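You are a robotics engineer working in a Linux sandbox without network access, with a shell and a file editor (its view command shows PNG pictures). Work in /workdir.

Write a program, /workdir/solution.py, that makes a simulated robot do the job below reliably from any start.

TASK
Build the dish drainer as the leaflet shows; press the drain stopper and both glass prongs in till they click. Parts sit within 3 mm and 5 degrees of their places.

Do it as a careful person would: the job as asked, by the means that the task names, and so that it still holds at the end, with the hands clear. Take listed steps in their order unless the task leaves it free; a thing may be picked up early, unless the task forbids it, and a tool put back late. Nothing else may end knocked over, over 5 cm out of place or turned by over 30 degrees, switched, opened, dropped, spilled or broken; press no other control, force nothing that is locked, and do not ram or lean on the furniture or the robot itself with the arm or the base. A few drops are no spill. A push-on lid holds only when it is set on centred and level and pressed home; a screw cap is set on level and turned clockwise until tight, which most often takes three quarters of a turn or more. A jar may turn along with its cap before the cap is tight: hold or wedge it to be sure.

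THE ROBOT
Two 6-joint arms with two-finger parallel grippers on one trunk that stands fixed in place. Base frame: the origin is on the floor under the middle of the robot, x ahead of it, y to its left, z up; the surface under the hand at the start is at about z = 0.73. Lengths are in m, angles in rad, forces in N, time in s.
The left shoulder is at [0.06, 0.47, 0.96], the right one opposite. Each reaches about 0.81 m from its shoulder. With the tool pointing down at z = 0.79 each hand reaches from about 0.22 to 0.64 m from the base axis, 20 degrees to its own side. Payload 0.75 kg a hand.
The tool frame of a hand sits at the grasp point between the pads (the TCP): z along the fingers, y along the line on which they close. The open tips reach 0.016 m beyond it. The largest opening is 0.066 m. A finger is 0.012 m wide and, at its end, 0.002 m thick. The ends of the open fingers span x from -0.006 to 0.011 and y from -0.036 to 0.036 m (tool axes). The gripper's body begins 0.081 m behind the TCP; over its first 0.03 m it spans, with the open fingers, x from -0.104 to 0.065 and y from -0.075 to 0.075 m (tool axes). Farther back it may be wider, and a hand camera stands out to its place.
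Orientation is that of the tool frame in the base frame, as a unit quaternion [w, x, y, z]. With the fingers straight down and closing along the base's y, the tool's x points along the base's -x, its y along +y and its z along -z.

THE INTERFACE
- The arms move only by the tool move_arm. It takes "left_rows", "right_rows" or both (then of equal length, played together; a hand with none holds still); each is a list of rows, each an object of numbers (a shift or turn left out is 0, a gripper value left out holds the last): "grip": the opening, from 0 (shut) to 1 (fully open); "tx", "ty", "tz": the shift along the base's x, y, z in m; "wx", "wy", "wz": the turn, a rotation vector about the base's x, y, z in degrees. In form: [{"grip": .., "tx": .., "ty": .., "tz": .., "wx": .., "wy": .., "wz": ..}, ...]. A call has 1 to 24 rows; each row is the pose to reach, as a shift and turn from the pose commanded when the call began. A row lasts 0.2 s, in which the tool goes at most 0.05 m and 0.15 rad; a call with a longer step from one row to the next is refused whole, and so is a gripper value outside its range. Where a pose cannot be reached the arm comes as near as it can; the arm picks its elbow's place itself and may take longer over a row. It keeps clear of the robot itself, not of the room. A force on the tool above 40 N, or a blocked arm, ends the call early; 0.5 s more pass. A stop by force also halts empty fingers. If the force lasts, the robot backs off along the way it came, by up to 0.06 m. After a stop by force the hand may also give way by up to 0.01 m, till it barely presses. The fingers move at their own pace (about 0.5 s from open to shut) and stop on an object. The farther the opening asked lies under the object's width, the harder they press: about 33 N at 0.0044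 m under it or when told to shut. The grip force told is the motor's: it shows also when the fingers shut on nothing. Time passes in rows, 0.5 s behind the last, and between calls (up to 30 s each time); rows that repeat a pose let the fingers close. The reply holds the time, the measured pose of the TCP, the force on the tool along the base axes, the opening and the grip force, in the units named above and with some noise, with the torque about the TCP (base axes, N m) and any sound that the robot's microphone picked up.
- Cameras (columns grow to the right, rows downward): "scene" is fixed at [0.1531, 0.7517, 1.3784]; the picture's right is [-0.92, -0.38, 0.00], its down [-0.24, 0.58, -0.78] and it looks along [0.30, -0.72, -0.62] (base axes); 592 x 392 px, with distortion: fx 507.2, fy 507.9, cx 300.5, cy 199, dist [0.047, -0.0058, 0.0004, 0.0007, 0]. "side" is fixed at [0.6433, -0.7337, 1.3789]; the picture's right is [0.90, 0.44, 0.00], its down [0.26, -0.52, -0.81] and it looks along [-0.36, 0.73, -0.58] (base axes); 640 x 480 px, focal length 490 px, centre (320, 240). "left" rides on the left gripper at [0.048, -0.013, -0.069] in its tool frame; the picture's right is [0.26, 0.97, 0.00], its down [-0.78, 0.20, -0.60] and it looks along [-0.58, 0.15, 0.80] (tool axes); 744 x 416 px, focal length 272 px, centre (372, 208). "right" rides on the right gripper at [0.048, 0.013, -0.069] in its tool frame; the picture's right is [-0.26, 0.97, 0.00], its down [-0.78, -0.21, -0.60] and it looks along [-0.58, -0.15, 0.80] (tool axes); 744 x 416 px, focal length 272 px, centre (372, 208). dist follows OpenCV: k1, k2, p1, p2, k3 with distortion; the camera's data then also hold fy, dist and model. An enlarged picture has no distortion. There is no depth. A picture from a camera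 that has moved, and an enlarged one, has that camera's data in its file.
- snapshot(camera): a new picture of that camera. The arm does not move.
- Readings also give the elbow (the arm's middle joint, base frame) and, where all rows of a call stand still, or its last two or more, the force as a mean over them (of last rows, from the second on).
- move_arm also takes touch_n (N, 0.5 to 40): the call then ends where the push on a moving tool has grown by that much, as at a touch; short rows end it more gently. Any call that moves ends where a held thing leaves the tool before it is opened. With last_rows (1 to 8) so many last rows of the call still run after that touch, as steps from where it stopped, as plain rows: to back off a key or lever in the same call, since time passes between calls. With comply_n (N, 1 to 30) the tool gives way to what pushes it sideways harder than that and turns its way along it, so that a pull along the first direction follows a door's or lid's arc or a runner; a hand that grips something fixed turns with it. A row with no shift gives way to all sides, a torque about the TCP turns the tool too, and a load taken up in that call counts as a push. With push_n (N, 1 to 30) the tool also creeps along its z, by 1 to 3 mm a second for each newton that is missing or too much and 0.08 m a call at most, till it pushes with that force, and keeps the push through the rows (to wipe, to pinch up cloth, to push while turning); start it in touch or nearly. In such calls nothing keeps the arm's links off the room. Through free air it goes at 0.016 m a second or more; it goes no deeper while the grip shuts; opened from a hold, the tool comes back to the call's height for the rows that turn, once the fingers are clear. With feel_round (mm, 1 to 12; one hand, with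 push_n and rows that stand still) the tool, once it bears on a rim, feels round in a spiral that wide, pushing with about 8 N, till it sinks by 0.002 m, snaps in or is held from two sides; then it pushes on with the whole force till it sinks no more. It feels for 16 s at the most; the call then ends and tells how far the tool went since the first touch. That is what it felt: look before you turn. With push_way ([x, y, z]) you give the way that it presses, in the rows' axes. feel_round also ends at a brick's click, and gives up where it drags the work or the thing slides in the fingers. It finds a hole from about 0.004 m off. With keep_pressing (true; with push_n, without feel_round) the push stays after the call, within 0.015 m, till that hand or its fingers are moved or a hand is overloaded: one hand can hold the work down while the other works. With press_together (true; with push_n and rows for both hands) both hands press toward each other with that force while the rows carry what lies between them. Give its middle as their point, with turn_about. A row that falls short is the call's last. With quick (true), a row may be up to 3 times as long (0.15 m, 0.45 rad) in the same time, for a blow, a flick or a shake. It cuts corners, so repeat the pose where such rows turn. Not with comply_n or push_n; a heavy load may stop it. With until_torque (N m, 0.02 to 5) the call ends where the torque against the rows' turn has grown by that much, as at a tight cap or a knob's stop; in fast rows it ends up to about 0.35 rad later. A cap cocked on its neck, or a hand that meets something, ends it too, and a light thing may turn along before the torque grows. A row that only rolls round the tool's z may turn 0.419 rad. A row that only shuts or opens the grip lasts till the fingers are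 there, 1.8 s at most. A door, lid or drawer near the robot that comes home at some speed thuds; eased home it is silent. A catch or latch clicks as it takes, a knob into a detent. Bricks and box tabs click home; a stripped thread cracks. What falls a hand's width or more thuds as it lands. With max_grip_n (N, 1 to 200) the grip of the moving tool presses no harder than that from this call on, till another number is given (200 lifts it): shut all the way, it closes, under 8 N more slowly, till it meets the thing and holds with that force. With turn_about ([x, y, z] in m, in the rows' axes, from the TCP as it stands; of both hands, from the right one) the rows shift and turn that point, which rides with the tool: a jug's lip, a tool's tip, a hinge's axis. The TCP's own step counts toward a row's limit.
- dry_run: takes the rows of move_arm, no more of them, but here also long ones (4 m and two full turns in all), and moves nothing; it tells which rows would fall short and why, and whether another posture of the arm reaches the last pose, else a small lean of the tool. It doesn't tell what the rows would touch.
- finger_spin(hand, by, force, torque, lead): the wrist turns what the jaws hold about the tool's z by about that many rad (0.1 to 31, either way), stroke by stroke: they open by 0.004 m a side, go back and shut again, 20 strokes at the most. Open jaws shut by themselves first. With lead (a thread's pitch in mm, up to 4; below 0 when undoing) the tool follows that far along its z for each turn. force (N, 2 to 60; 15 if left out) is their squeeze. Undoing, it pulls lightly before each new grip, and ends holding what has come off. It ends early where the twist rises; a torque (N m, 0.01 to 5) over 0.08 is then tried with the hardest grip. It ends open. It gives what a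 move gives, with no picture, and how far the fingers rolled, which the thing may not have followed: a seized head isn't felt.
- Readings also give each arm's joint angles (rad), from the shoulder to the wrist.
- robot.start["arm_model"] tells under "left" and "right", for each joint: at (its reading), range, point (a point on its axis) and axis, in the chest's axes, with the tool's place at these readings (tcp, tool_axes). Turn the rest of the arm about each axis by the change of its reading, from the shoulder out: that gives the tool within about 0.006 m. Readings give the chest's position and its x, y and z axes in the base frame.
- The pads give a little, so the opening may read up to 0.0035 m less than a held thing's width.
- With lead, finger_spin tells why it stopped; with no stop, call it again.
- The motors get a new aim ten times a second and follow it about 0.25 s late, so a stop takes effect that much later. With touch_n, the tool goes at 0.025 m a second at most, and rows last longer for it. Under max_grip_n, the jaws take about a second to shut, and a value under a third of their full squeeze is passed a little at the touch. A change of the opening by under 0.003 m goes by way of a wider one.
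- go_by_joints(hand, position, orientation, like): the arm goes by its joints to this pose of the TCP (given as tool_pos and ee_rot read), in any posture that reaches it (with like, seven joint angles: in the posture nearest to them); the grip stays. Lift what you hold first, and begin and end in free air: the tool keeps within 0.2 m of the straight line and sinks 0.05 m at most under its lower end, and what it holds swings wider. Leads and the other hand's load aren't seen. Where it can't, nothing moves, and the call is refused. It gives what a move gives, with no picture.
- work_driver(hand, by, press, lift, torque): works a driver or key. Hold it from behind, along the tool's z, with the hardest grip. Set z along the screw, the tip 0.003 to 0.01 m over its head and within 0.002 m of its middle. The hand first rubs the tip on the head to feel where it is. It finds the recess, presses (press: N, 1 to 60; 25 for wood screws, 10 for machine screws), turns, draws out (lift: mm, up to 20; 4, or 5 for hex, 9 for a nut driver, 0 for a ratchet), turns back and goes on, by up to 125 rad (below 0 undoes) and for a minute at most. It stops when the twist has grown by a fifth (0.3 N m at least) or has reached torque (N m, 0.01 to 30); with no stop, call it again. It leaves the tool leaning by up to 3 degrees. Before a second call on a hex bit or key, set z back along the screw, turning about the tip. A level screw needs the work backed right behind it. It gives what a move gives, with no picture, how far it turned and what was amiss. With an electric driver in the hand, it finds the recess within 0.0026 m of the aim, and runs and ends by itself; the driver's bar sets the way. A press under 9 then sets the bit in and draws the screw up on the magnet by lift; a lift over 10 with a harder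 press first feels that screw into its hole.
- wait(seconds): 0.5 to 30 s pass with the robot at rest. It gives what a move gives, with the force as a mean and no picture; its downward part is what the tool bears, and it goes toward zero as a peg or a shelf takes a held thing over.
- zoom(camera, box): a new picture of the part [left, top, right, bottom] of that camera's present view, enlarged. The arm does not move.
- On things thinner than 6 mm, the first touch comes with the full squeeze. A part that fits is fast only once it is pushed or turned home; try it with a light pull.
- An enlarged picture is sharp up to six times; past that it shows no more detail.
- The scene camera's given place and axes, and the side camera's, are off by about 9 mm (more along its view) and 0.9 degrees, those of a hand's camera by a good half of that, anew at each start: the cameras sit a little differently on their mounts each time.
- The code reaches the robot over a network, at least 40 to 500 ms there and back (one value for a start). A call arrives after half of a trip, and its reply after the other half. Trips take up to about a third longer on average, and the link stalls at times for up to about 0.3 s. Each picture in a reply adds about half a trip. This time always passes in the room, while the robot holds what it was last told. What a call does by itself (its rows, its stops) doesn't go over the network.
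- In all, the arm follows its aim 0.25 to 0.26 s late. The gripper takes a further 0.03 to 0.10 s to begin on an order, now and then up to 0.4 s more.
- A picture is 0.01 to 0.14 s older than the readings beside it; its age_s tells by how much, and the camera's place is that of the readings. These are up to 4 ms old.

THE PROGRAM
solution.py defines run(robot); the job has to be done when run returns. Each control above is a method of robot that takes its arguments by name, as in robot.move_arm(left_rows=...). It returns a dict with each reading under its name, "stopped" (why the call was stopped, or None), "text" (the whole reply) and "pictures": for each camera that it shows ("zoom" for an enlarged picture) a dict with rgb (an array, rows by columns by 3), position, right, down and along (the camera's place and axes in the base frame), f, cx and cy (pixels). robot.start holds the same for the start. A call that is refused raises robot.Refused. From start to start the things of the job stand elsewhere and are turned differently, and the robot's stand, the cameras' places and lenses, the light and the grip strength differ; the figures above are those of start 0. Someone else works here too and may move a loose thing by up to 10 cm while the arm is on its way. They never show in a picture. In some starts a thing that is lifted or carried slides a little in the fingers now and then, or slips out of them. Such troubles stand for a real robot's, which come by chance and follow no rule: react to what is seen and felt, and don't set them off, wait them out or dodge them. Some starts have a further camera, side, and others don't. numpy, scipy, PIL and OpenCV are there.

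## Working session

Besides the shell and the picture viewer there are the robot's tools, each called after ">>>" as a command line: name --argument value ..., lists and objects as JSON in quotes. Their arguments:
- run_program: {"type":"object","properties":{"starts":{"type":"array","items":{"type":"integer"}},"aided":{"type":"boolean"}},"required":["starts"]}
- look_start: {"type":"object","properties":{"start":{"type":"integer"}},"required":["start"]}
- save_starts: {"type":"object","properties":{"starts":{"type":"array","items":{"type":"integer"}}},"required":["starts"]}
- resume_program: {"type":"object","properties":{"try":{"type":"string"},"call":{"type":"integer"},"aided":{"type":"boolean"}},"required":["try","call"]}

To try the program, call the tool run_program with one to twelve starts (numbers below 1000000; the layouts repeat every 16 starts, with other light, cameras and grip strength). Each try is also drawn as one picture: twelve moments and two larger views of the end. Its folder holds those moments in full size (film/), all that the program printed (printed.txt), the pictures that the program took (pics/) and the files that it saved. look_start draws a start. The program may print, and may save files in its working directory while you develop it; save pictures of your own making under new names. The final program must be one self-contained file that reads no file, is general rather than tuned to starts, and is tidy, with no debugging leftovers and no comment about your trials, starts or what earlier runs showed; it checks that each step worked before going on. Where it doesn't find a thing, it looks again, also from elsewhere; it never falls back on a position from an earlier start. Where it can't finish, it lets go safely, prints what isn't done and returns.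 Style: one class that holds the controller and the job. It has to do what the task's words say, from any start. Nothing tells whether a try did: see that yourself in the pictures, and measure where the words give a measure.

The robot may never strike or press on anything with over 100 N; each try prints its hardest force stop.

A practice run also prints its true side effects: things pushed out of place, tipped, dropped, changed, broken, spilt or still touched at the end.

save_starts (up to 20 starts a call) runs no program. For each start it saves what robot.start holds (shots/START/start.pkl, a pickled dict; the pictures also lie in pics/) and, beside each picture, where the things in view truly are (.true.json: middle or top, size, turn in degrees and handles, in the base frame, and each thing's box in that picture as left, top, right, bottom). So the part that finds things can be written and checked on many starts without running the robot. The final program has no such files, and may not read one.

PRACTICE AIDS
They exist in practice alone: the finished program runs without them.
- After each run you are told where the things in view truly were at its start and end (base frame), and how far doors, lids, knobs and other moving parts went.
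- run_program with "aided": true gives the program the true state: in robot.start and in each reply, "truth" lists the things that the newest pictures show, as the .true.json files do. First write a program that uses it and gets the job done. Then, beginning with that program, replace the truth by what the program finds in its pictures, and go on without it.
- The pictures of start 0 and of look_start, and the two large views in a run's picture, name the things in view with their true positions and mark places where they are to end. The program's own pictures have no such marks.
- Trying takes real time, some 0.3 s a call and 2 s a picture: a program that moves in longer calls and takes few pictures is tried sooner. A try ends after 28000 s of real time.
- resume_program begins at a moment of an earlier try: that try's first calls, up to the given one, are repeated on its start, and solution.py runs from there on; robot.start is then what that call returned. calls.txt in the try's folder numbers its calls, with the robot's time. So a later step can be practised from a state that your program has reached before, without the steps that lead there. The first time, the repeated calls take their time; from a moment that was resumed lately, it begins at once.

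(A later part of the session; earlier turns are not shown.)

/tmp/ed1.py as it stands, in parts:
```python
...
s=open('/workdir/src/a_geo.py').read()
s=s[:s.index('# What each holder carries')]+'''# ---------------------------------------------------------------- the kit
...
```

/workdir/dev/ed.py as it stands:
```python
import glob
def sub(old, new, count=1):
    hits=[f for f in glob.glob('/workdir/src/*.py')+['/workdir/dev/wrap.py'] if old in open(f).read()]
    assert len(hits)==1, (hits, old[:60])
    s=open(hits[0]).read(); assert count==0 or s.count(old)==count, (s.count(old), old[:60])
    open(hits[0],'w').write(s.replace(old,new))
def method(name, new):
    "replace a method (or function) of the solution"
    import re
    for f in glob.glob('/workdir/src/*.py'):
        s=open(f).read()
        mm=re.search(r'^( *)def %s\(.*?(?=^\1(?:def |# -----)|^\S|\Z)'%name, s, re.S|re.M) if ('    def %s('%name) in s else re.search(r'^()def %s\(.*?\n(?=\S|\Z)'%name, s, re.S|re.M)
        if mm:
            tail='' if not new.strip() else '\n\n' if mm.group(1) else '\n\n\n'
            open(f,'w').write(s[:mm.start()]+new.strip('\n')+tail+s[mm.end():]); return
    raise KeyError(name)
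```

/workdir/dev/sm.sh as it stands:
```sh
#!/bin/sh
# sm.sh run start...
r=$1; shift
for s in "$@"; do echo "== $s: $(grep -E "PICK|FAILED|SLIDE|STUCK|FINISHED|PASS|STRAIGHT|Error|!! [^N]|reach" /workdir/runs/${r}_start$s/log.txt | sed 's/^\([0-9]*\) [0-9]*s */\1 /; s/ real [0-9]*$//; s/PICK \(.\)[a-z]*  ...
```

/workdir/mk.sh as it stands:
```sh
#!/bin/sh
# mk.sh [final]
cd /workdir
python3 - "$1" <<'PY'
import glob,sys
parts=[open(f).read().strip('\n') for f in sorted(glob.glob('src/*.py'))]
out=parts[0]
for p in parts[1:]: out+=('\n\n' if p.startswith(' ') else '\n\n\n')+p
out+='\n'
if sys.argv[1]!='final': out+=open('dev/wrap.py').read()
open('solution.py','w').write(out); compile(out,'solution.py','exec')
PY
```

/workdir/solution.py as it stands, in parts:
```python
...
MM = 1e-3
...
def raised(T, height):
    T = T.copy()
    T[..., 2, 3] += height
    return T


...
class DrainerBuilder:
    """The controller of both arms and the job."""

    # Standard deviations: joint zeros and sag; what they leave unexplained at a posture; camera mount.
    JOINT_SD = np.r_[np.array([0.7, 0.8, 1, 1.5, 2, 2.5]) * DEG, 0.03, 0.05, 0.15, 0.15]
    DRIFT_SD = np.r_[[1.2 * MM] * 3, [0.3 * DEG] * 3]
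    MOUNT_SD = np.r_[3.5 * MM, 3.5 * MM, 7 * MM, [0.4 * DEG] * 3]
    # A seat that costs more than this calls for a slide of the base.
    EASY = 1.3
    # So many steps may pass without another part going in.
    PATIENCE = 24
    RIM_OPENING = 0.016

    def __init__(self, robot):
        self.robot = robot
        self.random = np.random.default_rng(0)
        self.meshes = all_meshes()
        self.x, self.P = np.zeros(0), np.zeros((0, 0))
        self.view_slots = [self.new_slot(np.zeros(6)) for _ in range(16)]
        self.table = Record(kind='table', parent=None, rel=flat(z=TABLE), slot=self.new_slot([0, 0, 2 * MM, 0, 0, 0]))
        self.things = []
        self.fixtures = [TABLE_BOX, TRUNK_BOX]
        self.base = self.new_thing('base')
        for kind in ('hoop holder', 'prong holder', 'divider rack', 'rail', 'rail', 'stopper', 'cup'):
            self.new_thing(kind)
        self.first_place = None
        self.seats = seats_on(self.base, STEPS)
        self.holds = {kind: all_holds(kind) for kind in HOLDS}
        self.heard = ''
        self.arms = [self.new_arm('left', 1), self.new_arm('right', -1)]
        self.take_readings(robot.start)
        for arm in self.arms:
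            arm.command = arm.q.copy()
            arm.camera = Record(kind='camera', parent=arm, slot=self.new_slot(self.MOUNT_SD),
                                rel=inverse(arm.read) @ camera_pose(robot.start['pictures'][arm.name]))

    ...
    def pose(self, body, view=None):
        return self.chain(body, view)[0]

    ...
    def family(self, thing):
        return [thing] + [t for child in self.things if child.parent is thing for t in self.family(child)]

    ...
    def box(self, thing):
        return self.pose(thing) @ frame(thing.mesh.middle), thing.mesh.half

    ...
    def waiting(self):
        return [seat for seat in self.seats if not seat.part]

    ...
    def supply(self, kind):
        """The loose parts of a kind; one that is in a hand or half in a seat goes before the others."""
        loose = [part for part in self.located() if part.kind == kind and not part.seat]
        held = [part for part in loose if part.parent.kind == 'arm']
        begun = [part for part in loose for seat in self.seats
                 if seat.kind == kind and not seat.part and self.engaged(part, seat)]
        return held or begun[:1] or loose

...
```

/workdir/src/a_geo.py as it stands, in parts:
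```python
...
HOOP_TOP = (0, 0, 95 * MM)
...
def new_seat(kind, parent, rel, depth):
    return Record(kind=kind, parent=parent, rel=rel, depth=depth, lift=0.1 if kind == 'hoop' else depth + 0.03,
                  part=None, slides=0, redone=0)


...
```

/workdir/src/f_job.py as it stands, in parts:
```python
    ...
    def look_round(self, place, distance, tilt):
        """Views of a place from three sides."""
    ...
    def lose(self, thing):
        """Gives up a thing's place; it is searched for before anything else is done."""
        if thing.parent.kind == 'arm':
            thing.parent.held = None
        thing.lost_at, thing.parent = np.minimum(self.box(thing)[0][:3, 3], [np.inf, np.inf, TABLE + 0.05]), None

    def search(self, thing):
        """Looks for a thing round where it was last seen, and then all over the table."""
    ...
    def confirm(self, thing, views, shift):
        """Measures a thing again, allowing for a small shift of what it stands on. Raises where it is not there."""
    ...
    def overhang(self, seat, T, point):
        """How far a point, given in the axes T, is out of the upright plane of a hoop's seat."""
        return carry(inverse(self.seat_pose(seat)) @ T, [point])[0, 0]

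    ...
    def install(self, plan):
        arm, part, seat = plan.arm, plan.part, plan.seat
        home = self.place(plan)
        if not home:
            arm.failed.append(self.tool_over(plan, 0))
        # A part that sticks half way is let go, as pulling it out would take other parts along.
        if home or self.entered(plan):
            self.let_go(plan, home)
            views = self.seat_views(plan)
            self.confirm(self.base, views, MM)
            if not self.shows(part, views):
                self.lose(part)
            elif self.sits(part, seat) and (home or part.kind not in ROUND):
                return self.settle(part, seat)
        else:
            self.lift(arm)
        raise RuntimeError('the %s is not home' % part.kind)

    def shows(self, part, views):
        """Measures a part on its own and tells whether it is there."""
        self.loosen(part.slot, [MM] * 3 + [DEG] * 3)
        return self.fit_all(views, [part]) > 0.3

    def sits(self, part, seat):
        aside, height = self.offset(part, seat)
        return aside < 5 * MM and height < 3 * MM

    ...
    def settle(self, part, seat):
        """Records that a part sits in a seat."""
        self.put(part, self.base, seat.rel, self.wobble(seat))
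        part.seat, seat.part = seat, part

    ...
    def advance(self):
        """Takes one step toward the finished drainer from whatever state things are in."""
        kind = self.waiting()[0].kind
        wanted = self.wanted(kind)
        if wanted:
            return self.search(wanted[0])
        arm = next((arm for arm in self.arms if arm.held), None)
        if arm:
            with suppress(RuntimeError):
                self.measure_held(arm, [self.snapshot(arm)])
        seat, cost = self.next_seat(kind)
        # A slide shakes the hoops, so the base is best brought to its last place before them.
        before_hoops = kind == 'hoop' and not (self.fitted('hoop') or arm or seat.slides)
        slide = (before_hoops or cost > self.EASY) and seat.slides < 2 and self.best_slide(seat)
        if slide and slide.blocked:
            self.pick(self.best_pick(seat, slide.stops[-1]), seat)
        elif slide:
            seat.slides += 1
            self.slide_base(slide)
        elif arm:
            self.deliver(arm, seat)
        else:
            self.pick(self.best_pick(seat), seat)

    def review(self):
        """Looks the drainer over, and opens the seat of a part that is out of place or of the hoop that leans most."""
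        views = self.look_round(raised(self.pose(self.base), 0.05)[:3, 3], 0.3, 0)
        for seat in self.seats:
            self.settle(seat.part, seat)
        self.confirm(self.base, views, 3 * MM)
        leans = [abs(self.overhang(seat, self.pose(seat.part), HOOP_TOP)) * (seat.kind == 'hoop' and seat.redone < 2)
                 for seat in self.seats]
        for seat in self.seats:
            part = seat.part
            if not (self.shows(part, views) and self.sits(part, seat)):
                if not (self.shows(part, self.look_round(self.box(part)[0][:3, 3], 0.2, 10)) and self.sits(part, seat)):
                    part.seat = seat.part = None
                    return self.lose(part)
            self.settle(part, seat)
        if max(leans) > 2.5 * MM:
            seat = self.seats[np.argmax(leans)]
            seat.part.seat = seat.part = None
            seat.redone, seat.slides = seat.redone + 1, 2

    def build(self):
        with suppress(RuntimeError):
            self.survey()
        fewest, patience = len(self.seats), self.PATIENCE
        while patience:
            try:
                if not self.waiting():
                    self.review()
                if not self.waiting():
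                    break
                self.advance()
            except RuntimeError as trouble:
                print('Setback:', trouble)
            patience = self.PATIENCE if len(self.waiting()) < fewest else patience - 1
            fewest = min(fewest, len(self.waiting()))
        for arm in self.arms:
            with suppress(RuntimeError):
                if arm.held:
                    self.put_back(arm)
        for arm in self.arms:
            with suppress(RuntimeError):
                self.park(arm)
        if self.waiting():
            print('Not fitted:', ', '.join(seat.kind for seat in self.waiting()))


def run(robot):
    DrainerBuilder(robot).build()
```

```bash
cd /workdir/dev; python3 - <<'E'
from ed import *
method('wanted','''
    def wanted(self):
        """The things to be searched for before the job can go on."""
        missing = [thing for thing in self.things if not thing.parent]
        urgent = [thing for thing in missing if thing is self.base or thing.lost_at is not None]
        lacking = [seat.kind for seat in self.waiting()[:1] if not self.supply(seat.kind)]
        return urgent or [thing for thing in missing if any(member.kind in lacking for member in self.family(thing))]
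''')
sub('''        kind = self.waiting()[0].kind
        wanted = self.wanted(kind)
        if wanted:
            return self.search(wanted[0])
''','''        if self.wanted():
            return self.search(self.wanted()[0])
        if not self.waiting():
            return self.review()
        kind = self.waiting()[0].kind
''')
sub("slides=0, redone=0)","slides=0, fills=0)")
sub('''                return self.settle(part, seat)
''','''                seat.fills += 1
                return self.settle(part, seat)
''')
sub('''        self.heard = ''
        self.arms''','''        self.heard = ''
        self.finished = False
        self.arms''')
method('review','''
    def review(self):
        """Looks the drainer over, and opens the seat of a part that is out of place or of the hoop that leans most."""
        def in_place(seat, views):
            return self.shows(seat.part, views) and self.sits(seat.part, seat)

        def lean(seat):
            return abs(self.overhang(seat, self.pose(seat.part), HOOP_TOP))

        overview = self.look_round(raised(self.pose(self.base), 0.05)[:3, 3], 0.3, 0)
        for seat in self.seats:
            self.settle(seat.part, seat)
        self.confirm(self.base, overview, 3 * MM)
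        leaning = sorted((s for s in self.seats if s.kind == 'hoop' and s.fills < self.FILLS and lean(s) > 2.5 * MM), key=lean)
        for seat in self.seats:
            part = seat.part
            if not (in_place(seat, overview) or in_place(seat, self.look_round(self.box(part)[0][:3, 3], 0.2, 10))):
                part.seat = seat.part = None
                return self.lose(part)
            self.settle(part, seat)
        for seat in leaning[-1:]:
            seat.part.seat = seat.part = None
            seat.slides = self.SLIDES
        self.finished = not leaning
''')
sub("and seat.slides < 2 and","and seat.slides < self.SLIDES and")
sub('''    # So many steps may pass without another part going in.
    PATIENCE = 24
''','''    # So many steps may pass without another part going in; a seat is granted so many slides and fillings.
    PATIENCE = 24
    SLIDES = 2
    FILLS = 3
''')
sub('''        fewest, patience = len(self.seats), self.PATIENCE
        while patience:
            try:
                if not self.waiting():
                    self.review()
                if not self.waiting():
                    break
                self.advance()
''','''        progress, patience = 0, self.PATIENCE
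        while patience and not self.finished:
            try:
                self.advance()
''')
sub('''            patience = self.PATIENCE if len(self.waiting()) < fewest else patience - 1
            fewest = min(fewest, len(self.waiting()))
''','''            before, progress = progress, sum(min(seat.fills, self.FILLS) for seat in self.seats)
            patience = self.PATIENCE if progress > before else patience - 1
''')
sub('''            print('Not fitted:', ', '.join(seat.kind for seat in self.waiting()))
''','''            print('Not fitted:', ', '.join(seat.kind for seat in self.waiting()))
        elif not self.finished:
            print('All parts went in, but the finished drainer could not be checked.')
''')
E
cd ..; ./mk.sh; cp solution.py tmp/sol_020.py; python3 -m pyflakes solution.py 2>&1 | head; tail -32 src/f_job.py
```

```text
python3.13: No module named pyflakes
            self.settle(part, seat)
        for seat in leaning[-1:]:
            seat.part.seat = seat.part = None
            seat.slides = self.SLIDES
        self.finished = not leaning

    def build(self):
        with suppress(RuntimeError):
            self.survey()
        progress, patience = 0, self.PATIENCE
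        while patience and not self.finished:
            try:
                self.advance()
            except RuntimeError as trouble:
                print('Setback:', trouble)
            before, progress = progress, sum(min(seat.fills, self.FILLS) for seat in self.seats)
            patience = self.PATIENCE if progress > before else patience - 1
        for arm in self.arms:
            with suppress(RuntimeError):
                if arm.held:
                    self.put_back(arm)
        for arm in self.arms:
            with suppress(RuntimeError):
                self.park(arm)
        if self.waiting():
            print('Not fitted:', ', '.join(seat.kind for seat in self.waiting()))
        elif not self.finished:
            print('All parts went in, but the finished drainer could not be checked.')


def run(robot):
    DrainerBuilder(robot).build()
```

>>> run_program --starts '[16,17,18,19,20,21,23,11]' --aided true

```text
start 16: the program ran to its end; ended at 920 s after 704 calls; force stops 0; side effects: none; picture: runs/020_start16/film.png
truly, at the start (base frame, m): drainer base middle [0.494, -0.008, 0.742], turned -89.0 degrees; drainer rail middle [0.273, 0.077, 0.741], turned -92.0 degrees; drainer rail middle [0.328, -0.156, 0.741], turned -76.0 degrees; plate hoop middle [0.434, 0.403, 0.789], turned -82.0 degrees; plate hoop middle [0.439, 0.365, 0.789], turned -82.0 degrees; plate hoop middle [0.444, 0.327, 0.789], turned -82.0 degrees; plate hoop middle [0.449, 0.29, 0.789], turned -82.0 degrees; plate hoop middle [0.454, 0.252, 0.789], turned -82.0 degrees; cutlery cup middle [0.439, -0.251, 0.775], turned -87.0 degrees; cup divider middle [0.412, -0.374, 0.792], turned -81.0 degrees; glass prong middle [0.618, -0.279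, 0.793], turned 99.0 degrees; glass prong middle [0.626, -0.331, 0.793], turned 99.0 degrees; drain stopper middle [0.308, -0.292, 0.743], turned -37.0 degrees; divider rack middle [0.412, -0.374, 0.75], turned -81.0 degrees; prong holder middle [0.622, -0.305, 0.74], turned -81.0 degrees; hoop holder middle [0.444, 0.327, 0.752], turned -82.0 degrees
truly, at the end (base frame, m): drainer base middle [0.398, 0.034, 0.742], turned -88.0 degrees; drainer rail middle [0.341, 0.079, 0.749], turned -88.0 degrees; drainer rail middle [0.451, 0.082, 0.749], turned -88.0 degrees; plate hoop middle [0.394, 0.147, 0.789], turned -88.0 degrees; plate hoop middle [0.395, 0.115, 0.789], turned -88.0 degrees; plate hoop middle [0.396, 0.083, 0.789], turned -88.0 degrees; plate hoop middle [0.397, 0.051, 0.789], turned -88.0 degrees; plate hoop middle [0.399, 0.016, 0.789], turned -88.0 degrees; cutlery cup middle [0.439, -0.252, 0.775], turned -88.0 degrees; cup divider middle [0.412, -0.374, 0.792], turned -81.0 degrees; glass prong middle [0.618, -0.279, 0.793], turned 99.0 degrees; glass prong middle [0.626, -0.331, 0.793], turned 99.0 degrees; drain stopper middle [0.328, -0.078, 0.754], turned -61.0 degrees; divider rack middle [0.412, -0.374, 0.75], turned -81.0 degrees; hoop holder middle [0.443, 0.328, 0.752], turned -82.0 degrees; prong holder middle [0.622, -0.305, 0.74], turned -81.0 degrees
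Setback: the base is not where it was
Setback: the base is not where it was
Setback: the base is not where it was
Setback: the base is not where it was
Setback: the base is not where it was
Setback: the base is not where it was
Setback: the base is not where it was
Setback: the base is not where it was
Setback: the base is not where it was
Setback: the base is not where it was
Not fitted: cup, divider, prong, prong

start 17: the program ran to its end; ended at 1198 s after 1025 calls; force stops 0; side effects: none; picture: runs/020_start17/film.png
truly, at the start (base frame, m): drainer base middle [0.544, 0.037, 0.742], turned -87.0 degrees; drainer rail middle [0.353, 0.18, 0.741], turned -98.0 degrees; drainer rail middle [0.368, -0.046, 0.741], turned -107.0 degrees; plate hoop middle [0.604, 0.45, 0.789], turned -84.0 degrees; plate hoop middle [0.608, 0.412, 0.789], turned -84.0 degrees; plate hoop middle [0.612, 0.374, 0.789], turned -84.0 degrees; plate hoop middle [0.615, 0.337, 0.789], turned -84.0 degrees; plate hoop middle [0.619, 0.299, 0.789], turned -84.0 degrees; cutlery cup middle [0.502, -0.194, 0.775], turned 3.0 degrees; cup divider middle [0.418, -0.216, 0.792], turned -75.0 degrees; glass prong middle [0.619, -0.219, 0.793], turned 89.0 degrees; glass prong middle [0.618, -0.271, 0.793], turned 89.0 degrees; drain stopper middle [0.357, -0.304, 0.743], turned -127.0 degrees; divider rack middle [0.418, -0.216, 0.75], turned -75.0 degrees; hoop holder middle [0.612, 0.374, 0.752], turned -84.0 degrees; prong holder middle [0.619, -0.245, 0.74], turned -91.0 degrees
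truly, at the end (base frame, m): drainer base middle [0.452, 0.06, 0.742], turned -85.0 degrees; drainer rail middle [0.393, 0.102, 0.749], turned -85.0 degrees; drainer rail middle [0.503, 0.111, 0.749], turned -85.0 degrees; plate hoop middle [0.443, 0.173, 0.789], turned -85.0 degrees; plate hoop middle [0.445, 0.141, 0.789], turned -85.0 degrees; plate hoop middle [0.447, 0.107, 0.789], turned -85.0 degrees; plate hoop middle [0.45, 0.075, 0.789], turned -85.0 degrees; plate hoop middle [0.453, 0.043, 0.789], turned -85.0 degrees; cutlery cup middle [0.504, -0.048, 0.783], turned -85.0 degrees; cup divider middle [0.504, -0.048, 0.794], turned 95.0 degrees; glass prong middle [0.429, -0.076, 0.797], turned 95.0 degrees; glass prong middle [0.425, -0.027, 0.797], turned 125.0 degrees; drain stopper middle [0.387, -0.055, 0.754], turned 30.0 degrees; divider rack middle [0.415, -0.217, 0.75], turned -75.0 degrees; hoop holder middle [0.611, 0.375, 0.752], turned -84.0 degrees; prong holder middle [0.619, -0.246, 0.74], turned -91.0 degrees

start 18: the program ran to its end; ended at 784 s after 709 calls; force stops 0; side effects: none; picture: runs/020_start18/film.png
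truly, at the start (base frame, m): drainer base middle [0.539, -0.027, 0.742], turned -91.0 degrees; drainer rail middle [0.377, 0.106, 0.741], turned -102.0 degrees; drainer rail middle [0.399, -0.14, 0.741], turned -88.0 degrees; plate hoop middle [0.502, 0.349, 0.789], turned -63.0 degrees; plate hoop middle [0.519, 0.315, 0.789], turned -63.0 degrees; plate hoop middle [0.536, 0.282, 0.789], turned -63.0 degrees; plate hoop middle [0.554, 0.248, 0.789], turned -63.0 degrees; plate hoop middle [0.571, 0.214, 0.789], turned -63.0 degrees; cutlery cup middle [0.405, -0.325, 0.775], turned 10.0 degrees; cup divider middle [0.506, -0.375, 0.792], turned -97.0 degrees; glass prong middle [0.579, -0.29, 0.793], turned 112.0 degrees; glass prong middle [0.598, -0.338, 0.793], turned 112.0 degrees; drain stopper middle [0.448, -0.231, 0.743], turned -64.0 degrees; press knob middle [0.398, 0.715, 0.738], turned 90.0 degrees; short mould wall middle [0.501, 0.735, 0.767], turned -90.0 degrees; divider rack middle [0.506, -0.375, 0.75], turned -97.0 degrees
truly, at the end (base frame, m): drainer base middle [0.44, -0.03, 0.742], turned -88.0 degrees; drainer rail middle [0.383, 0.015, 0.749], turned -88.0 degrees; drainer rail middle [0.493, 0.019, 0.749], turned -88.0 degrees; plate hoop middle [0.43, -0.039, 0.763], turned 60.0 degrees; plate hoop middle [0.436, 0.081, 0.789], turned -88.0 degrees; plate hoop middle [0.441, -0.047, 0.789], turned -88.0 degrees; plate hoop middle [0.437, 0.049, 0.789], turned -88.0 degrees; plate hoop middle [0.439, 0.02, 0.789], turned -88.0 degrees; cutlery cup middle [0.487, -0.141, 0.783], turned -88.0 degrees; cup divider middle [0.487, -0.141, 0.794], turned -88.0 degrees; glass prong middle [0.41, -0.165, 0.797], turned 142.0 degrees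; glass prong middle [0.409, -0.115, 0.797], turned 123.0 degrees; drain stopper middle [0.369, -0.142, 0.754], turned -56.0 degrees; prong holder middle [0.586, -0.315, 0.74], turned -68.0 degrees; divider rack middle [0.507, -0.376, 0.75], turned -97.0 degrees; leaflet middle [0.772, -0.039, 0.863], turned -91.0 degrees
Setback: the fingers do not get to the hoop
Setback: the hoop slipped out of the fingers
^^^^^^^^^^^^^^^^^^^^^^^^^^^^^^^^^^^^^^^^^^^^^^^^^^^^^^^^^
  File "solution.py", line 927, in trial
    support = self.fit_all(self.clearest(views, thing), self.family(thing))
  File "solution.py", line 862, in fit_all
    return results.prod(1).sum() / max(results[:, 1].sum(), 25)
           ~~~~~~~~~~~~^^^
    return umr_prod(a, axis, dtype, out, keepdims, initial, where)
numpy.exceptions.AxisError: axis 1 is out of bounds for array of dimension 1

start 19: the program ran to its end; ended at 758 s after 662 calls; force stops 0; side effects: none; picture: runs/020_start19/film.png
truly, at the start (base frame, m): drainer base middle [0.546, 0.113, 0.742], turned -90.0 degrees; drainer rail middle [0.342, 0.202, 0.741], turned -79.0 degrees; drainer rail middle [0.384, -0.064, 0.741], turned -91.0 degrees; plate hoop middle [0.504, 0.502, 0.789], turned -80.0 degrees; plate hoop middle [0.511, 0.465, 0.789], turned -80.0 degrees; plate hoop middle [0.517, 0.427, 0.789], turned -80.0 degrees; plate hoop middle [0.524, 0.39, 0.789], turned -80.0 degrees; plate hoop middle [0.531, 0.352, 0.789], turned -80.0 degrees; cutlery cup middle [0.476, -0.144, 0.775], turned -93.0 degrees; cup divider middle [0.606, -0.297, 0.792], turned -65.0 degrees; glass prong middle [0.582, -0.097, 0.793], turned 86.0 degrees; glass prong middle [0.579, -0.149, 0.793], turned 86.0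 degrees; drain stopper middle [0.356, 0.068, 0.743], turned -63.0 degrees; hoop holder middle [0.517, 0.427, 0.752], turned -80.0 degrees
truly, at the end (base frame, m): drainer base middle [0.449, 0.11, 0.742], turned -90.0 degrees; drainer rail middle [0.394, 0.156, 0.749], turned -90.0 degrees; drainer rail middle [0.504, 0.157, 0.749], turned -90.0 degrees; plate hoop middle [0.449, 0.221, 0.789], turned -90.0 degrees; plate hoop middle [0.449, 0.189, 0.789], turned -90.0 degrees; plate hoop middle [0.449, 0.156, 0.789], turned -90.0 degrees; plate hoop middle [0.449, 0.125, 0.789], turned -89.0 degrees; plate hoop middle [0.45, 0.092, 0.789], turned -90.0 degrees; cutlery cup middle [0.493, -0.002, 0.783], turned -90.0 degrees; cup divider middle [0.494, -0.001, 0.794], turned 91.0 degrees; glass prong middle [0.416, -0.025, 0.797], turned 150.0 degrees; glass prong middle [0.416, 0.025, 0.797], turned 120.0 degrees; drain stopper middle [0.376, 0.0, 0.754], turned -56.0 degrees; hoop holder middle [0.512, 0.428, 0.752], turned -80.0 degrees; divider rack middle [0.605, -0.298, 0.75], turned -66.0 degrees

start 20: the program ran to its end; ended at 793 s after 721 calls; force stops 0; side effects: none; picture: runs/020_start20/film.png
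truly, at the start (base frame, m): drainer base middle [0.536, 0.055, 0.742], turned -85.0 degrees; drainer rail middle [0.37, 0.335, 0.741], turned -70.0 degrees; drainer rail middle [0.359, -0.008, 0.741], turned -80.0 degrees; plate hoop middle [0.568, 0.433, 0.789], turned -86.0 degrees; plate hoop middle [0.57, 0.395, 0.789], turned -86.0 degrees; plate hoop middle [0.572, 0.357, 0.789], turned -86.0 degrees; plate hoop middle [0.575, 0.319, 0.789], turned -86.0 degrees; plate hoop middle [0.577, 0.281, 0.789], turned -86.0 degrees; cutlery cup middle [0.482, -0.206, 0.775], turned -108.0 degrees; cup divider middle [0.369, -0.18, 0.792], turned -80.0 degrees; glass prong middle [0.599, -0.208, 0.793], turned 87.0 degrees; glass prong middle [0.596, -0.26, 0.793], turned 87.0 degrees; drain stopper middle [0.705, -0.34, 0.743], turned -32.0 degrees; divider rack middle [0.369, -0.18, 0.75], turned -80.0 degrees; press knob middle [0.398, 0.765, 0.738], turned 90.0 degrees; short mould wall middle [0.502, 0.785, 0.767], turned -90.0 degrees
truly, at the end (base frame, m): drainer base middle [0.44, 0.068, 0.742], turned -82.0 degrees; drainer rail middle [0.488, 0.121, 0.749], turned 98.0 degrees; drainer rail middle [0.379, 0.107, 0.749], turned -82.0 degrees; plate hoop middle [0.425, 0.18, 0.789], turned -83.0 degrees; plate hoop middle [0.433, 0.114, 0.789], turned -82.0 degrees; plate hoop middle [0.429, 0.145, 0.789], turned -83.0 degrees; plate hoop middle [0.437, 0.083, 0.789], turned -83.0 degrees; plate hoop middle [0.442, 0.048, 0.789], turned -83.0 degrees; cutlery cup middle [0.498, -0.038, 0.783], turned -82.0 degrees; cup divider middle [0.497, -0.038, 0.794], turned 98.0 degrees; glass prong middle [0.417, -0.02, 0.797], turned 97.0 degrees; glass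 prong middle [0.424, -0.069, 0.797], turned 95.0 degrees; drain stopper middle [0.381, -0.05, 0.754], turned -48.0 degrees; hoop holder middle [0.571, 0.357, 0.752], turned -86.0 degrees; divider rack middle [0.367, -0.18, 0.75], turned -80.0 degrees; prong holder middle [0.597, -0.234, 0.74], turned -92.0 degrees
Setback: right hand out of reach, approached as far as the arm can
Setback: right hand out of reach, approached as far as the arm can
Setback: right hand out of reach, approached as far as the arm can
Setback: right hand out of reach, approached as far as the arm can
Setback: right hand out of reach, approached as far as the arm can
Setback: right hand out of reach, approached as far as the arm can
Setback: right hand out of reach, approached as far as the arm can
Setback: right hand out of reach, approached as far as the arm can
Setback: right hand out of reach, approached as far as the arm can
Setback: right hand out of reach, approached as far as the arm can
Setback: right hand out of reach, approached as far as the arm can
Setback: right hand out of reach, approached as far as the arm can
Setback: right hand out of reach, approached as far as the arm can
Setback: right hand out of reach, approached as far as the arm can
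Setback: right hand out of reach, approached as far as the arm can
Setback: right hand out of reach, approached as far as the arm can
Setback: right hand out of reach, approached as far as the arm can
Setback: right hand out of reach, approached as far as the arm can
Setback: right hand out of reach, approached as far as the arm can
Setback: right hand out of reach, approached as far as the arm can
Setback: right hand out of reach, approached as far as the arm can
Setback: right hand out of reach, approached as far as the arm can
Setback: right hand out of reach, approached as far as the arm can
Not fitted: hoop

start 21: the program ran to its end; ended at 687 s after 611 calls; force stops 0; side effects: none; picture: runs/020_start21/film.png
truly, at the start (base frame, m): drainer base middle [0.458, -0.071, 0.742], turned -88.0 degrees; drainer rail middle [0.271, 0.098, 0.741], turned 116.0 degrees; drainer rail middle [0.27, -0.167, 0.741], turned -109.0 degrees; plate hoop middle [0.495, 0.345, 0.789], turned -71.0 degrees; plate hoop middle [0.507, 0.309, 0.789], turned -71.0 degrees; plate hoop middle [0.52, 0.273, 0.789], turned -71.0 degrees; plate hoop middle [0.532, 0.237, 0.789], turned -71.0 degrees; plate hoop middle [0.545, 0.201, 0.789], turned -71.0 degrees; cutlery cup middle [0.294, -0.419, 0.775], turned -78.0 degrees; cup divider middle [0.284, -0.318, 0.792], turned -96.0 degrees; glass prong middle [0.549, -0.338, 0.793], turned 61.0 degrees; glass prong middle [0.524, -0.383, 0.793], turned 61.0 degrees; drain stopper middle [0.412, -0.439, 0.743], turned -85.0 degrees; divider rack middle [0.284, -0.318, 0.75], turned -96.0 degrees; prong holder middle [0.537, -0.361, 0.74], turned -119.0 degrees; hoop holder middle [0.52, 0.273, 0.752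], turned -71.0 degrees
truly, at the end (base frame, m): drainer base middle [0.353, 0.025, 0.742], turned -90.0 degrees; drainer rail middle [0.408, 0.072, 0.749], turned 90.0 degrees; drainer rail middle [0.298, 0.072, 0.749], turned -90.0 degrees; plate hoop middle [0.353, 0.136, 0.789], turned -90.0 degrees; plate hoop middle [0.353, 0.105, 0.789], turned -90.0 degrees; plate hoop middle [0.353, 0.073, 0.789], turned -90.0 degrees; plate hoop middle [0.354, 0.04, 0.789], turned -90.0 degrees; plate hoop middle [0.353, 0.007, 0.789], turned -90.0 degrees; cutlery cup middle [0.397, -0.087, 0.783], turned -90.0 degrees; cup divider middle [0.397, -0.087, 0.794], turned -90.0 degrees; glass prong middle [0.32, -0.109, 0.797], turned 120.0 degrees; glass prong middle [0.32, -0.059, 0.797], turned 119.0 degrees; drain stopper middle [0.28, -0.084, 0.754], turned -30.0 degrees; divider rack middle [0.285, -0.318, 0.75], turned -96.0 degrees; prong holder middle [0.534, -0.361, 0.74], turned -117.0 degrees; hoop holder middle [0.521, 0.272, 0.752], turned -71.0 degrees

start 23: the program ran to its end; ended at 1193 s after 914 calls; force stops 0; side effects: none; picture: runs/020_start23/film.png
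truly, at the start (base frame, m): drainer base middle [0.471, -0.08, 0.742], turned -93.0 degrees; drainer rail middle [0.364, 0.214, 0.741], turned 108.0 degrees; drainer rail middle [0.287, 0.059, 0.741], turned -89.0 degrees; plate hoop middle [0.538, 0.351, 0.789], turned -98.0 degrees; plate hoop middle [0.533, 0.313, 0.789], turned -98.0 degrees; plate hoop middle [0.527, 0.275, 0.789], turned -98.0 degrees; plate hoop middle [0.522, 0.238, 0.789], turned -98.0 degrees; plate hoop middle [0.517, 0.2, 0.789], turned -98.0 degrees; cutlery cup middle [0.299, -0.235, 0.775], turned -175.0 degrees; cup divider middle [0.479, -0.449, 0.792], turned -65.0 degrees; glass prong middle [0.566, -0.293, 0.793], turned 95.0 degrees; glass prong middle [0.571, -0.345, 0.793], turned 95.0 degrees; drain stopper middle [0.32, -0.125, 0.743], turned -153.0 degrees; short mould wall middle [0.452, 0.685, 0.767], turned -90.0 degrees; short mould wall middle [0.493, 0.685, 0.767], turned -90.0 degrees; long mould wall middle [0.534, 0.685, 0.767], turned -90.0 degrees
truly, at the end (base frame, m): drainer base middle [0.375, -0.01, 0.742], turned -91.0 degrees; drainer rail middle [0.321, 0.038, 0.749], turned -91.0 degrees; drainer rail middle [0.431, 0.036, 0.749], turned -91.0 degrees; plate hoop middle [0.377, 0.036, 0.789], turned -91.0 degrees; plate hoop middle [0.378, 0.101, 0.789], turned -91.0 degrees; plate hoop middle [0.377, 0.068, 0.789], turned -91.0 degrees; plate hoop middle [0.374, 0.005, 0.789], turned -91.0 degrees; plate hoop middle [0.374, -0.027, 0.789], turned -91.0 degrees; cutlery cup middle [0.415, -0.123, 0.783], turned 89.0 degrees; cup divider middle [0.416, -0.123, 0.794], turned 89.0 degrees; glass prong middle [0.338, -0.143, 0.797], turned 149.0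 degrees; glass prong middle [0.339, -0.093, 0.797], turned 160.0 degrees; drain stopper middle [0.298, -0.117, 0.754], turned -146.0 degrees; divider rack middle [0.48, -0.449, 0.75], turned -66.0 degrees; hoop holder middle [0.52, 0.279, 0.752], turned -97.0 degrees; prong holder middle [0.569, -0.318, 0.74], turned -83.0 degrees
Setback: the hoop slipped out of the fingers

start 11: the program ran to its end; ended at 863 s after 597 calls; force stops 0; side effects: none; picture: runs/020_start11/film.png
truly, at the start (base frame, m): drainer base middle [0.552, 0.047, 0.742], turned -86.0 degrees; drainer rail middle [0.365, 0.237, 0.741], turned 68.0 degrees; drainer rail middle [0.337, -0.167, 0.741], turned 90.0 degrees; plate hoop middle [0.553, 0.441, 0.789], turned -100.0 degrees; plate hoop middle [0.546, 0.404, 0.789], turned -100.0 degrees; plate hoop middle [0.54, 0.366, 0.789], turned -100.0 degrees; plate hoop middle [0.533, 0.329, 0.789], turned -100.0 degrees; plate hoop middle [0.527, 0.291, 0.789], turned -100.0 degrees; cutlery cup middle [0.424, -0.212, 0.775], turned 20.0 degrees; cup divider middle [0.509, -0.293, 0.792], turned -98.0 degrees; glass prong middle [0.591, -0.193, 0.793], turned 93.0 degrees; glass prong middle [0.593, -0.245, 0.793], turned 93.0 degrees; drain stopper middle [0.529, -0.378, 0.743], turned -3.0 degrees; divider rack middle [0.509, -0.293, 0.75], turned -98.0 degrees; prong holder middle [0.592, -0.219, 0.74], turned -87.0 degrees; hoop holder middle [0.54, 0.366, 0.752], turned -100.0 degrees
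truly, at the end (base frame, m): drainer base middle [0.459, 0.067, 0.742], turned -85.0 degrees; drainer rail middle [0.4, 0.108, 0.749], turned 96.0 degrees; drainer rail middle [0.51, 0.118, 0.749], turned 96.0 degrees; plate hoop middle [0.457, 0.082, 0.789], turned -85.0 degrees; plate hoop middle [0.452, 0.145, 0.789], turned -85.0 degrees; plate hoop middle [0.448, 0.177, 0.789], turned -85.0 degrees; plate hoop middle [0.455, 0.113, 0.789], turned -85.0 degrees; plate hoop middle [0.462, 0.049, 0.789], turned -85.0 degrees; cutlery cup middle [0.513, -0.041, 0.783], turned -85.0 degrees; cup divider middle [0.513, -0.042, 0.794], turned -85.0 degrees; glass prong middle [0.433, -0.02, 0.797], turned 125.0 degrees; glass prong middle [0.438, -0.07, 0.797], turned 93.0 degrees; drain stopper middle [0.396, -0.049, 0.754], turned -55.0 degrees; hoop holder middle [0.539, 0.366, 0.752], turned -99.0 degrees; divider rack middle [0.503, -0.292, 0.75], turned -97.0 degrees; prong holder middle [0.592, -0.22, 0.74], turned -87.0 degrees
```

```bash
cd /workdir/dev; python3 t18.py '020'; grep -E "OVER|PLACE hoop|END hoop|grip 0.0135|REVIEW" ../runs/020_start17/log.txt | sed 's/^\([0-9]*\) [0-9]*s */\1 /; s/ err \[[^ ]* \([^ ]*\) [^ ]*\] tilt/ e\1/; s/OVER //; s/ ho[a-z]:[^ ]*//g' | head -95 | tr '\n' '|' | sed 's/|[0-9]* PLACE/\nPLACE/g'
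```

```text
020_start11 rails -0.2 [-0.4 -0.1 -0.  -0.9  0.4]  0 01 00 000 002 000 0000 00000
020_start16 rails -0.5 [-2.5 -2.5 -2.5 -2.5  0.6]  0 3 2 20 441 444 440 443 440 441 4442 4440 4442 4441 4442 44442 44444 44442 44440
020_start17 rails -0.7 [-2.7 -2.6 -0.6 -0.4 -0.3]  0 00 000 002 000 003 000 001 0010 0012 0010 0013 0010 0014 00340 00343 00340 00342 00341 00342 00442 04442 04042 04342 04042 04242 04142 04242 34243 30343 40343 40242 00343 20343 00343 20343 00343 20
020_start18 rails -1.0 [-0. -0. -3. -3.  0.]  2 00 04 00 04 00 01 013 014 010 014 010 011 0011 0014 0010 0011 0010 00343 00344 00340 00440 0040
020_start19 rails -0.5 [-0.5 -0.5  0.5 -0.5  0.5]  0 1 0 3 0 1 0 01 00 000 0000 0002 0000 0002 0001 0003 00030 00032 00030 00032 00031 00041 00000
020_start20 rails -0.5 [-2.5  0.7 -0.1 -0.8  2.5]  0 4 0 3 4 0 00 040 042 040 041 044 041 040 0400 0402 0400 0402 0400 04000 04003 04001 04003 04000 04002 44003 34004 30004 34004 30004 33004 30004 31004
020_start21 rails -1.0 [-0. -1. -1. -0.  1.]  1 0 3 1 0 00 000 003 000 004 000 001 000 0000 00000 00004 00000 00003 00000 00001
020_start23 rails -1.0 [-0.  1.  1.  0.  0.]  3 1 4 1 4 40 43 40 42 40 42 430 434 430 433 432 4321 4420 33200 33202 33200 33202 33200 33202 34202 44202 43202 43303 4303 40404 4040 40400 40403 40400 40401 40403 40004 40002 40000 41000 01000 31000
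0 27 0.38 | 1 3 0.89 | 2 0  | 3 1 2.54 | 4 9 2.65 | 5 0  | -0.6743932782129365 0.2957098903828175
173 PLACE hoop left [-110 0 8]|201 grip 0.0135 0.0139|203 pad 0.5 e1.0 0.1/0|204 pad 0.5 e1.0 0.1/0|205 pad -0.9 e1.0 0.1/0|209 top -0.5 e1.2 0.2/0|214 END hoop True [0.6 -0.3] e1.3 0.0/0
PLACE hoop left [-78 0 8]|249 grip 0.0135 0.0131|251 pad 0.2 e0.5 0.2/0|251 pad 0.2 e0.5 0.2/0|251 pad 0.2 e0.5 0.2/0|254 top 0.2 e0.7 0.1/0|259 END hoop True [0.2 -0.0] e0.6 0.1/0
PLACE hoop left [-46 0 8]|296 grip 0.0135 0.0139|298 pad 0.5 e0.1 0.1/0|299 pad 0.6 e0.1 0.1/0|300 pad -0.9 e0.1 0.1/0|304 top -3.6 e0.8 2.2/2|305 grip 0.0135 0.0139|307 pad 0.6 e0.8 0.2/0|307 pad 0.6 e0.8 0.2/0|307 pad 0.6 e0.8 0.2/0|310 top -4.0 e0.9 2.4/3|311 grip 0.0135 0.0139|313 pad 0.7 e0.8 0.1/1|314 pad 0.9 e0.8 0.1/1|315 pad 1.3 e0.8 0.1/1|318 top 2.3 e0.6 1.4/1|323 END hoop True [0.4 0.2] e0.5 1.3/1
PLACE hoop left [-14 0 8]|360 grip 0.0135 0.0131|362 pad 0.1 e0.7 0.3/0|362 pad 0.1 e0.7 0.3/0|362 pad 0.1 e0.7 0.3/0|365 top -3.1 e0.5 1.6/2|366 grip 0.0135 0.0131|368 pad -0.3 e0.7 0.3/0|369 pad 0.1 e0.7 0.3/0|370 pad 1.3 e0.7 0.3/0|374 top -4.9 e0.4 2.8/3|375 grip 0.0135 0.0131|377 pad -0.9 e1.0 0.0/0|378 pad -0.4 e1.0 0.0/0|379 pad 2.8 e1.0 0.0/0|383 top 5.0 e0.1 3.2/4|388 END hoop True [1.1 0.5] e-0.0 3.1/4
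PLACE hoop left [18 0 8]|424 grip 0.0135 0.0139|426 pad -0.5 e1.2 0.6/0|427 pad 0.5 e1.2 0.6/0|428 pad 0.1 e1.2 0.6/0|431 top -5.6 e0.9 3.2/3|432 grip 0.0135 0.0139|434 pad -0.2 e0.5 0.6/0|435 pad 1.2 e0.5 0.6/0|436 pad 0.1 e0.5 0.6/0|440 top 2.2 e0.7 1.6/2|441 grip 0.0135 0.0139|443 pad 1.1 e0.6 0.6/1|444 pad -0.5 e0.6 0.6/1|445 pad 0.8 e0.6 0.6/1|449 top 2.7 e0.4 1.9/2|454 END hoop True [0.3 0.1] e0.2 1.8/2|619 REVIEW|625 top -1.3 e1.6 0.7/0|625 top -1.1 e1.4 0.8/0|625 top -6.7 e1.5 4.2/4|625 top 4.8 e0.6 3.0/4|625 top 2.8 e0.7 1.6/2|625 top -6.7 e1.5 4.2/4|625 top 4.8 e0.6 3.0/4|625 top 2.8 e0.7 1.6/2|625 END hoop True [1.7 -0.2] e1.9 0.4/0|625 END hoop True [0.2 0.3] e1.4 0.7/0|625 END hoop True [0.9 -0.1] e1.2 4.6/4|625 END hoop True [1.7 -0.3] e0.9 3.6/4|625 END hoop True [0.6 -0.2] e0.8 1.9/2
PLACE hoop left [-46 0 8]|646 grip 0.0135 0.0133|648 pad -0.1 e1.2 0.3/0|648 pad -0.1 e1.2 0.3/0|648 pad -0.1 e1.2 0.3/0|651 top -5.6 e1.0 3.5/3|652 grip 0.0135 0.0133|654 pad 0.3 e1.2 0.3/0|655 pad 0.4 e1.2 0.3/0|656 pad 0.6 e1.2 0.3/0|659 top 2.5 e0.7 1.6/2|660 grip 0.0135 0.0133|662 pad 1.0 e0.7 0.5/1|663 pad 0.7 e0.7 0.5/1|664 pad 0.7 e0.7 0.5/1|668 top 2.8 e0.5 1.8/2|
```

```bash
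cd /workdir/dev; python3 - <<'E'
import re,glob
for f in sorted(glob.glob('../runs/020_*/log.txt')):
    out=[];cur=None;pad=None
    for l in open(f):
        if 'PLACE hoop' in l: out.append('\n ' if len(out)%400==399 else ' |'+l.split('[')[1].split()[0]+':')
        if 'grip 0.0135' in l: cur=1
        m=re.search(r'OVER (pad|top) (\S+)',l)
        if m and cur:
            if m[1]=='pad': pad=m[2]
            else: out.append(' %s>%.0f'%(pad,float(m[2]))); cur=2 if cur==1 else cur
            if m[1]=='top': cur=0; end=1
        m=re.search(r'END hoop.*tilt (\S+)/(\d+)',l)
        if m and end: out.append('(%s)'%m[2]); end=0
    print(f[12:19],''.join(out))
E
```

```text
start11  |-110: 0.4>0(0) |-78: 0.1>0(0) |-46: 0.0>3 -0.4>0(0) |-14: -0.5>-1(0) |18: 0.4>1(0)
start16  |-110: 0.2>-6 0.5>2(2) |-78: 0.2>0(0) |-46: 0.3>6 -0.8>5 -1.9>-2(1) |-14: 0.2>4 -1.1>-3 -0.3>4(2) |18: 1.6>-4 0.1>2(0)
start17  |-110: -0.9>-0(0) |-78: 0.2>0(0) |-46: -0.9>-4 0.6>-4 1.3>2(1) |-14: 0.1>-3 1.3>-5 2.8>5(4) |18: 0.1>-6 0.1>2 0.8>3(2) |-46: -0.1>-6 0.6>2 0.7>3(2) |-78: -0.6>-0(0) |-110: -0.3>3 -0.6>-3 -0.2>-3(2) |-14: -0.4>5 0.1>-1(0) |-46: -0.6>-1(0) |-110: 0.2>-5 1.1>3 -0.1>-4(2) |-78: 0.1>-5 0.4>2 0.2>-4(3) |18: -0.3>5 -0.7>5 -2.0>4(0)
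start18  |-110: -0.2>1(2) |-78: -0.3>5 -0.6>5 -1.6>-2(1) |-46: -0.4>-5 0.6>-5 1.9>3(1) |-14: 0.6>6 -0.6>-0(0) |18: 0.1>-5 0.5>0(0)
start19  |-110: 0.0>-2 0.5>4 0.3>1(0) |-78: -0.0>-1(0) |-46: 0.3>0(0) |-14: 0.0>-3 -0.5>4 -0.2>4(3) |18: -0.1>-3 0.1>-4 1.6>2(1) |-14: 0.1>-1(0)
start20  |-110: 0.4>-6 0.4>-6 1.4>1(0) |-78: -0.0>1(0) |-46: 0.3>3 -0.5>-5 -0.5>1(0) |-14: 0.0>-3 1.0>4 0.1>-0(0) |18: 0.6>-4 -0.0>-5 1.6>3(2) |-78: -0.2>-6 0.7>-5 2.6>2(1)
start21  |-110: 0.3>-4 0.6>1(0) |-78: 0.7>-0(0) |-46: -0.3>5 -0.5>5 -1.5>-0(0) |-14: 0.3>1(0) |18: 0.0>-5 0.6>-4 2.0>2(1)
start23  |-110: -0.2>2 -1.2>4 -1.5>4(4) |-78: 0.4>5 -0.6>-2 0.0>-3(2) |-46: -0.2>-5 0.2>-3 2.0>4(2) |-14: 1.5>1(0) |18: -0.2>-3 2.2>-4 1.3>-3(2) |-78: 0.0>-0(0) |18: -0.2>5 -0.9>-2 -0.9>4(3) |-46: -0.1>0(0) |18: 1.2>-1(0) |-110: 0.1>-5 0.2>-4 3.0>4(3) |-110: -0.1>-5 0.7>-0(0)
```

```bash
cd /workdir/dev; ./sm.sh 020 18 20 23 16; grep -n "FAILED" ../runs/020_start18/log.txt ../runs/020_start23/log.txt | cut -c1-100
```

```text
== 18: 12 sR0/0|48 rL25/0|88 rR15/0|99 SLIDE L [-97 -76]|145 SLIDE L [-14 62]|162 hL10/0|212 hL15/0|277 hL25/0|340 hL35/19|373 STUCK [0.5 -1.7 21.2]|422 hL45/19|451 STUCK [1.9 -2.4 20.8]|506 cR0/0|542 dR10/0|587 pR5/0|626 pR5/0|670 hR20/0|682 FAILED the fingers do not get to the hoop|682 hL55/19|693 PASS hoop R30/10|695 !! stopped in row 9 (left hand): the held thing left the|695 FAILED the hoop slipped out of the fingers|numpy.exceptions.AxisError: axis 1 is out of bounds for arra|709 FINISHED real 1069 cpu 58|
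== 20: 12 sR30/0|49 rL5/0|91 SLIDE L [-67 8]|108 rL5/0|152 SLIDE L [-42 -7]|171 hL0/0|232 hL0/0|284 hL0/0|347 hL10/0|408 hL20/0|472 cR25/0|513 dR40/0|560 pR10/0|599 pR20/0|644 hL0/0|696 hL20/0|697 !! None None [('right hand out of reach, approached as f|697 FAILED right hand out of reach, approached as far as the|697 hL20/0|698 !! None None [('right hand out of reach, approached as f|698 FAILED right hand out of reach, approached as far as the|698 hL20/0|699 !! None None [('right hand out of reach, approached as f|699 FAILED right hand out of reach, approached as far as the|699 hL20/0|700 !! None None [('right hand out of reach, approached as f|700 FAILED right hand out of reach, approached as far as the|700 hL20/0|701 !! None None [('right hand out of reach, approached as f|701 FAILED right hand out of reach, approached as far as the|701 hL20/0|702 !! None None [('right hand out of reach, approached as f|702 FAILED right hand out of reach, approached as far as the|702 hL20/0|703 !! None None [('right hand out of reach, approached as f|703 FAILED right hand out of reach, approached as far as the|703 hL20/0|704 !! None None [('right hand out of reach, approached as f|704 FAILED right hand out of reach, approached as far as the|704 hL20/0|705 !! None None [('right hand out of reach, approached as f|705 FAILED right hand out of reach, approached as far as the|705 hL20/0|706 !! None None [('right hand out of reach, approached as f|706 FAILED right hand out of reach, approached as far as the|706 hL20/0|707 !! None None [('right hand out of reach, approached as f|707 FAILED right hand out of reach, approached as far as the|707 hL20/0|708 !! None None [('right hand out of reach, approached as f|708 FAILED right hand out of reach, approached as far as the|708 hL20/0|709 !! None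 None [('right hand out of reach, approached as f|709 FAILED right hand out of reach, approached as far as the|709 hL20/0|710 !! None None [('right hand out of reach, approached as f|710 FAILED right hand out of reach, approached as far as the|710 hL20/0|711 !! None None [('right hand out of reach, approached as f|711 FAILED right hand out of reach, approached as far as the|711 hL20/0|712 !! None None [('right hand out of reach, approached as f|712 FAILED right hand out of reach, approached as far as the|712 hL20/0|713 !! None None [('right hand out of reach, approached as f|713 FAILED right hand out of reach, approached as far as the|713 hL20/0|714 !! None None [('right hand out of reach, approached as f|714 FAILED right hand out of reach, approached as far as the|714 hL20/0|715 !! None None [('right hand out of reach, approached as f|715 FAILED right hand out of reach, approached as far as the|715 hL20/0|716 !! None None [('right hand out of reach, approached as f|716 FAILED right hand out of reach, approached as far as the|716 hL20/0|717 !! None None [('right hand out of reach, approached as f|717 FAILED right hand out of reach, approached as far as the|717 hL20/0|718 !! None None [('right hand out of reach, approached as f|718 FAILED right hand out of reach, approached as far as the|718 hL20/0|719 !! None None [('right hand out of reach, approached as f|719 FAILED right hand out of reach, approached as far as the|721 FINISHED real 1071 cpu 64|
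== 23: 12 sR0/0|49 rL20/0|90 rR25/0|126 SLIDE L [-100 68]|143 hL0/0|204 hL0/0|268 hL5/0|278 !! stopped in row 9 (left hand): the held thing left the|278 FAILED the hoop slipped out of the fingers|289 hL5/0|360 hL15/0|409 hL25/0|473 cR5/0|511 dR5/0|557 pR0/0|597 pR0/0|641 hL0/0|678 hR10/0|733 hL5/0|773 hR10/0|813 hL0/0|868 hL0/0|914 FINISHED real 1572 cpu 86|
== 16: 12 sR5/0|49 rL5/0|87 SLIDE L [-24 9]|103 rL35/0|145 SLIDE L [-79 26]|162 hL0/0|218 hL0/0|266 hL0/0|325 hL5/0|392 hL15/0|453 cR5/0|469 FAILED the base is not where it was|487 FAILED the base is not where it was|505 FAILED the base is not where it was|523 FAILED the base is not where it was|541 FAILED the base is not where it was|581 cR5/0|596 FAILED the base is not where it was|614 FAILED the base is not where it was|632 FAILED the base is not where it was|650 FAILED the base is not where it was|668 FAILED the base is not where it was|704 FINISHED real 1227 cpu 84|
../runs/020_start18/log.txt:603:682 732s FAILED the fingers do not get to the hoop
../runs/020_start18/log.txt:613:695 753s FAILED the hoop slipped out of the fingers
../runs/020_start23/log.txt:237:278 372s FAILED the hoop slipped out of the fingers
```

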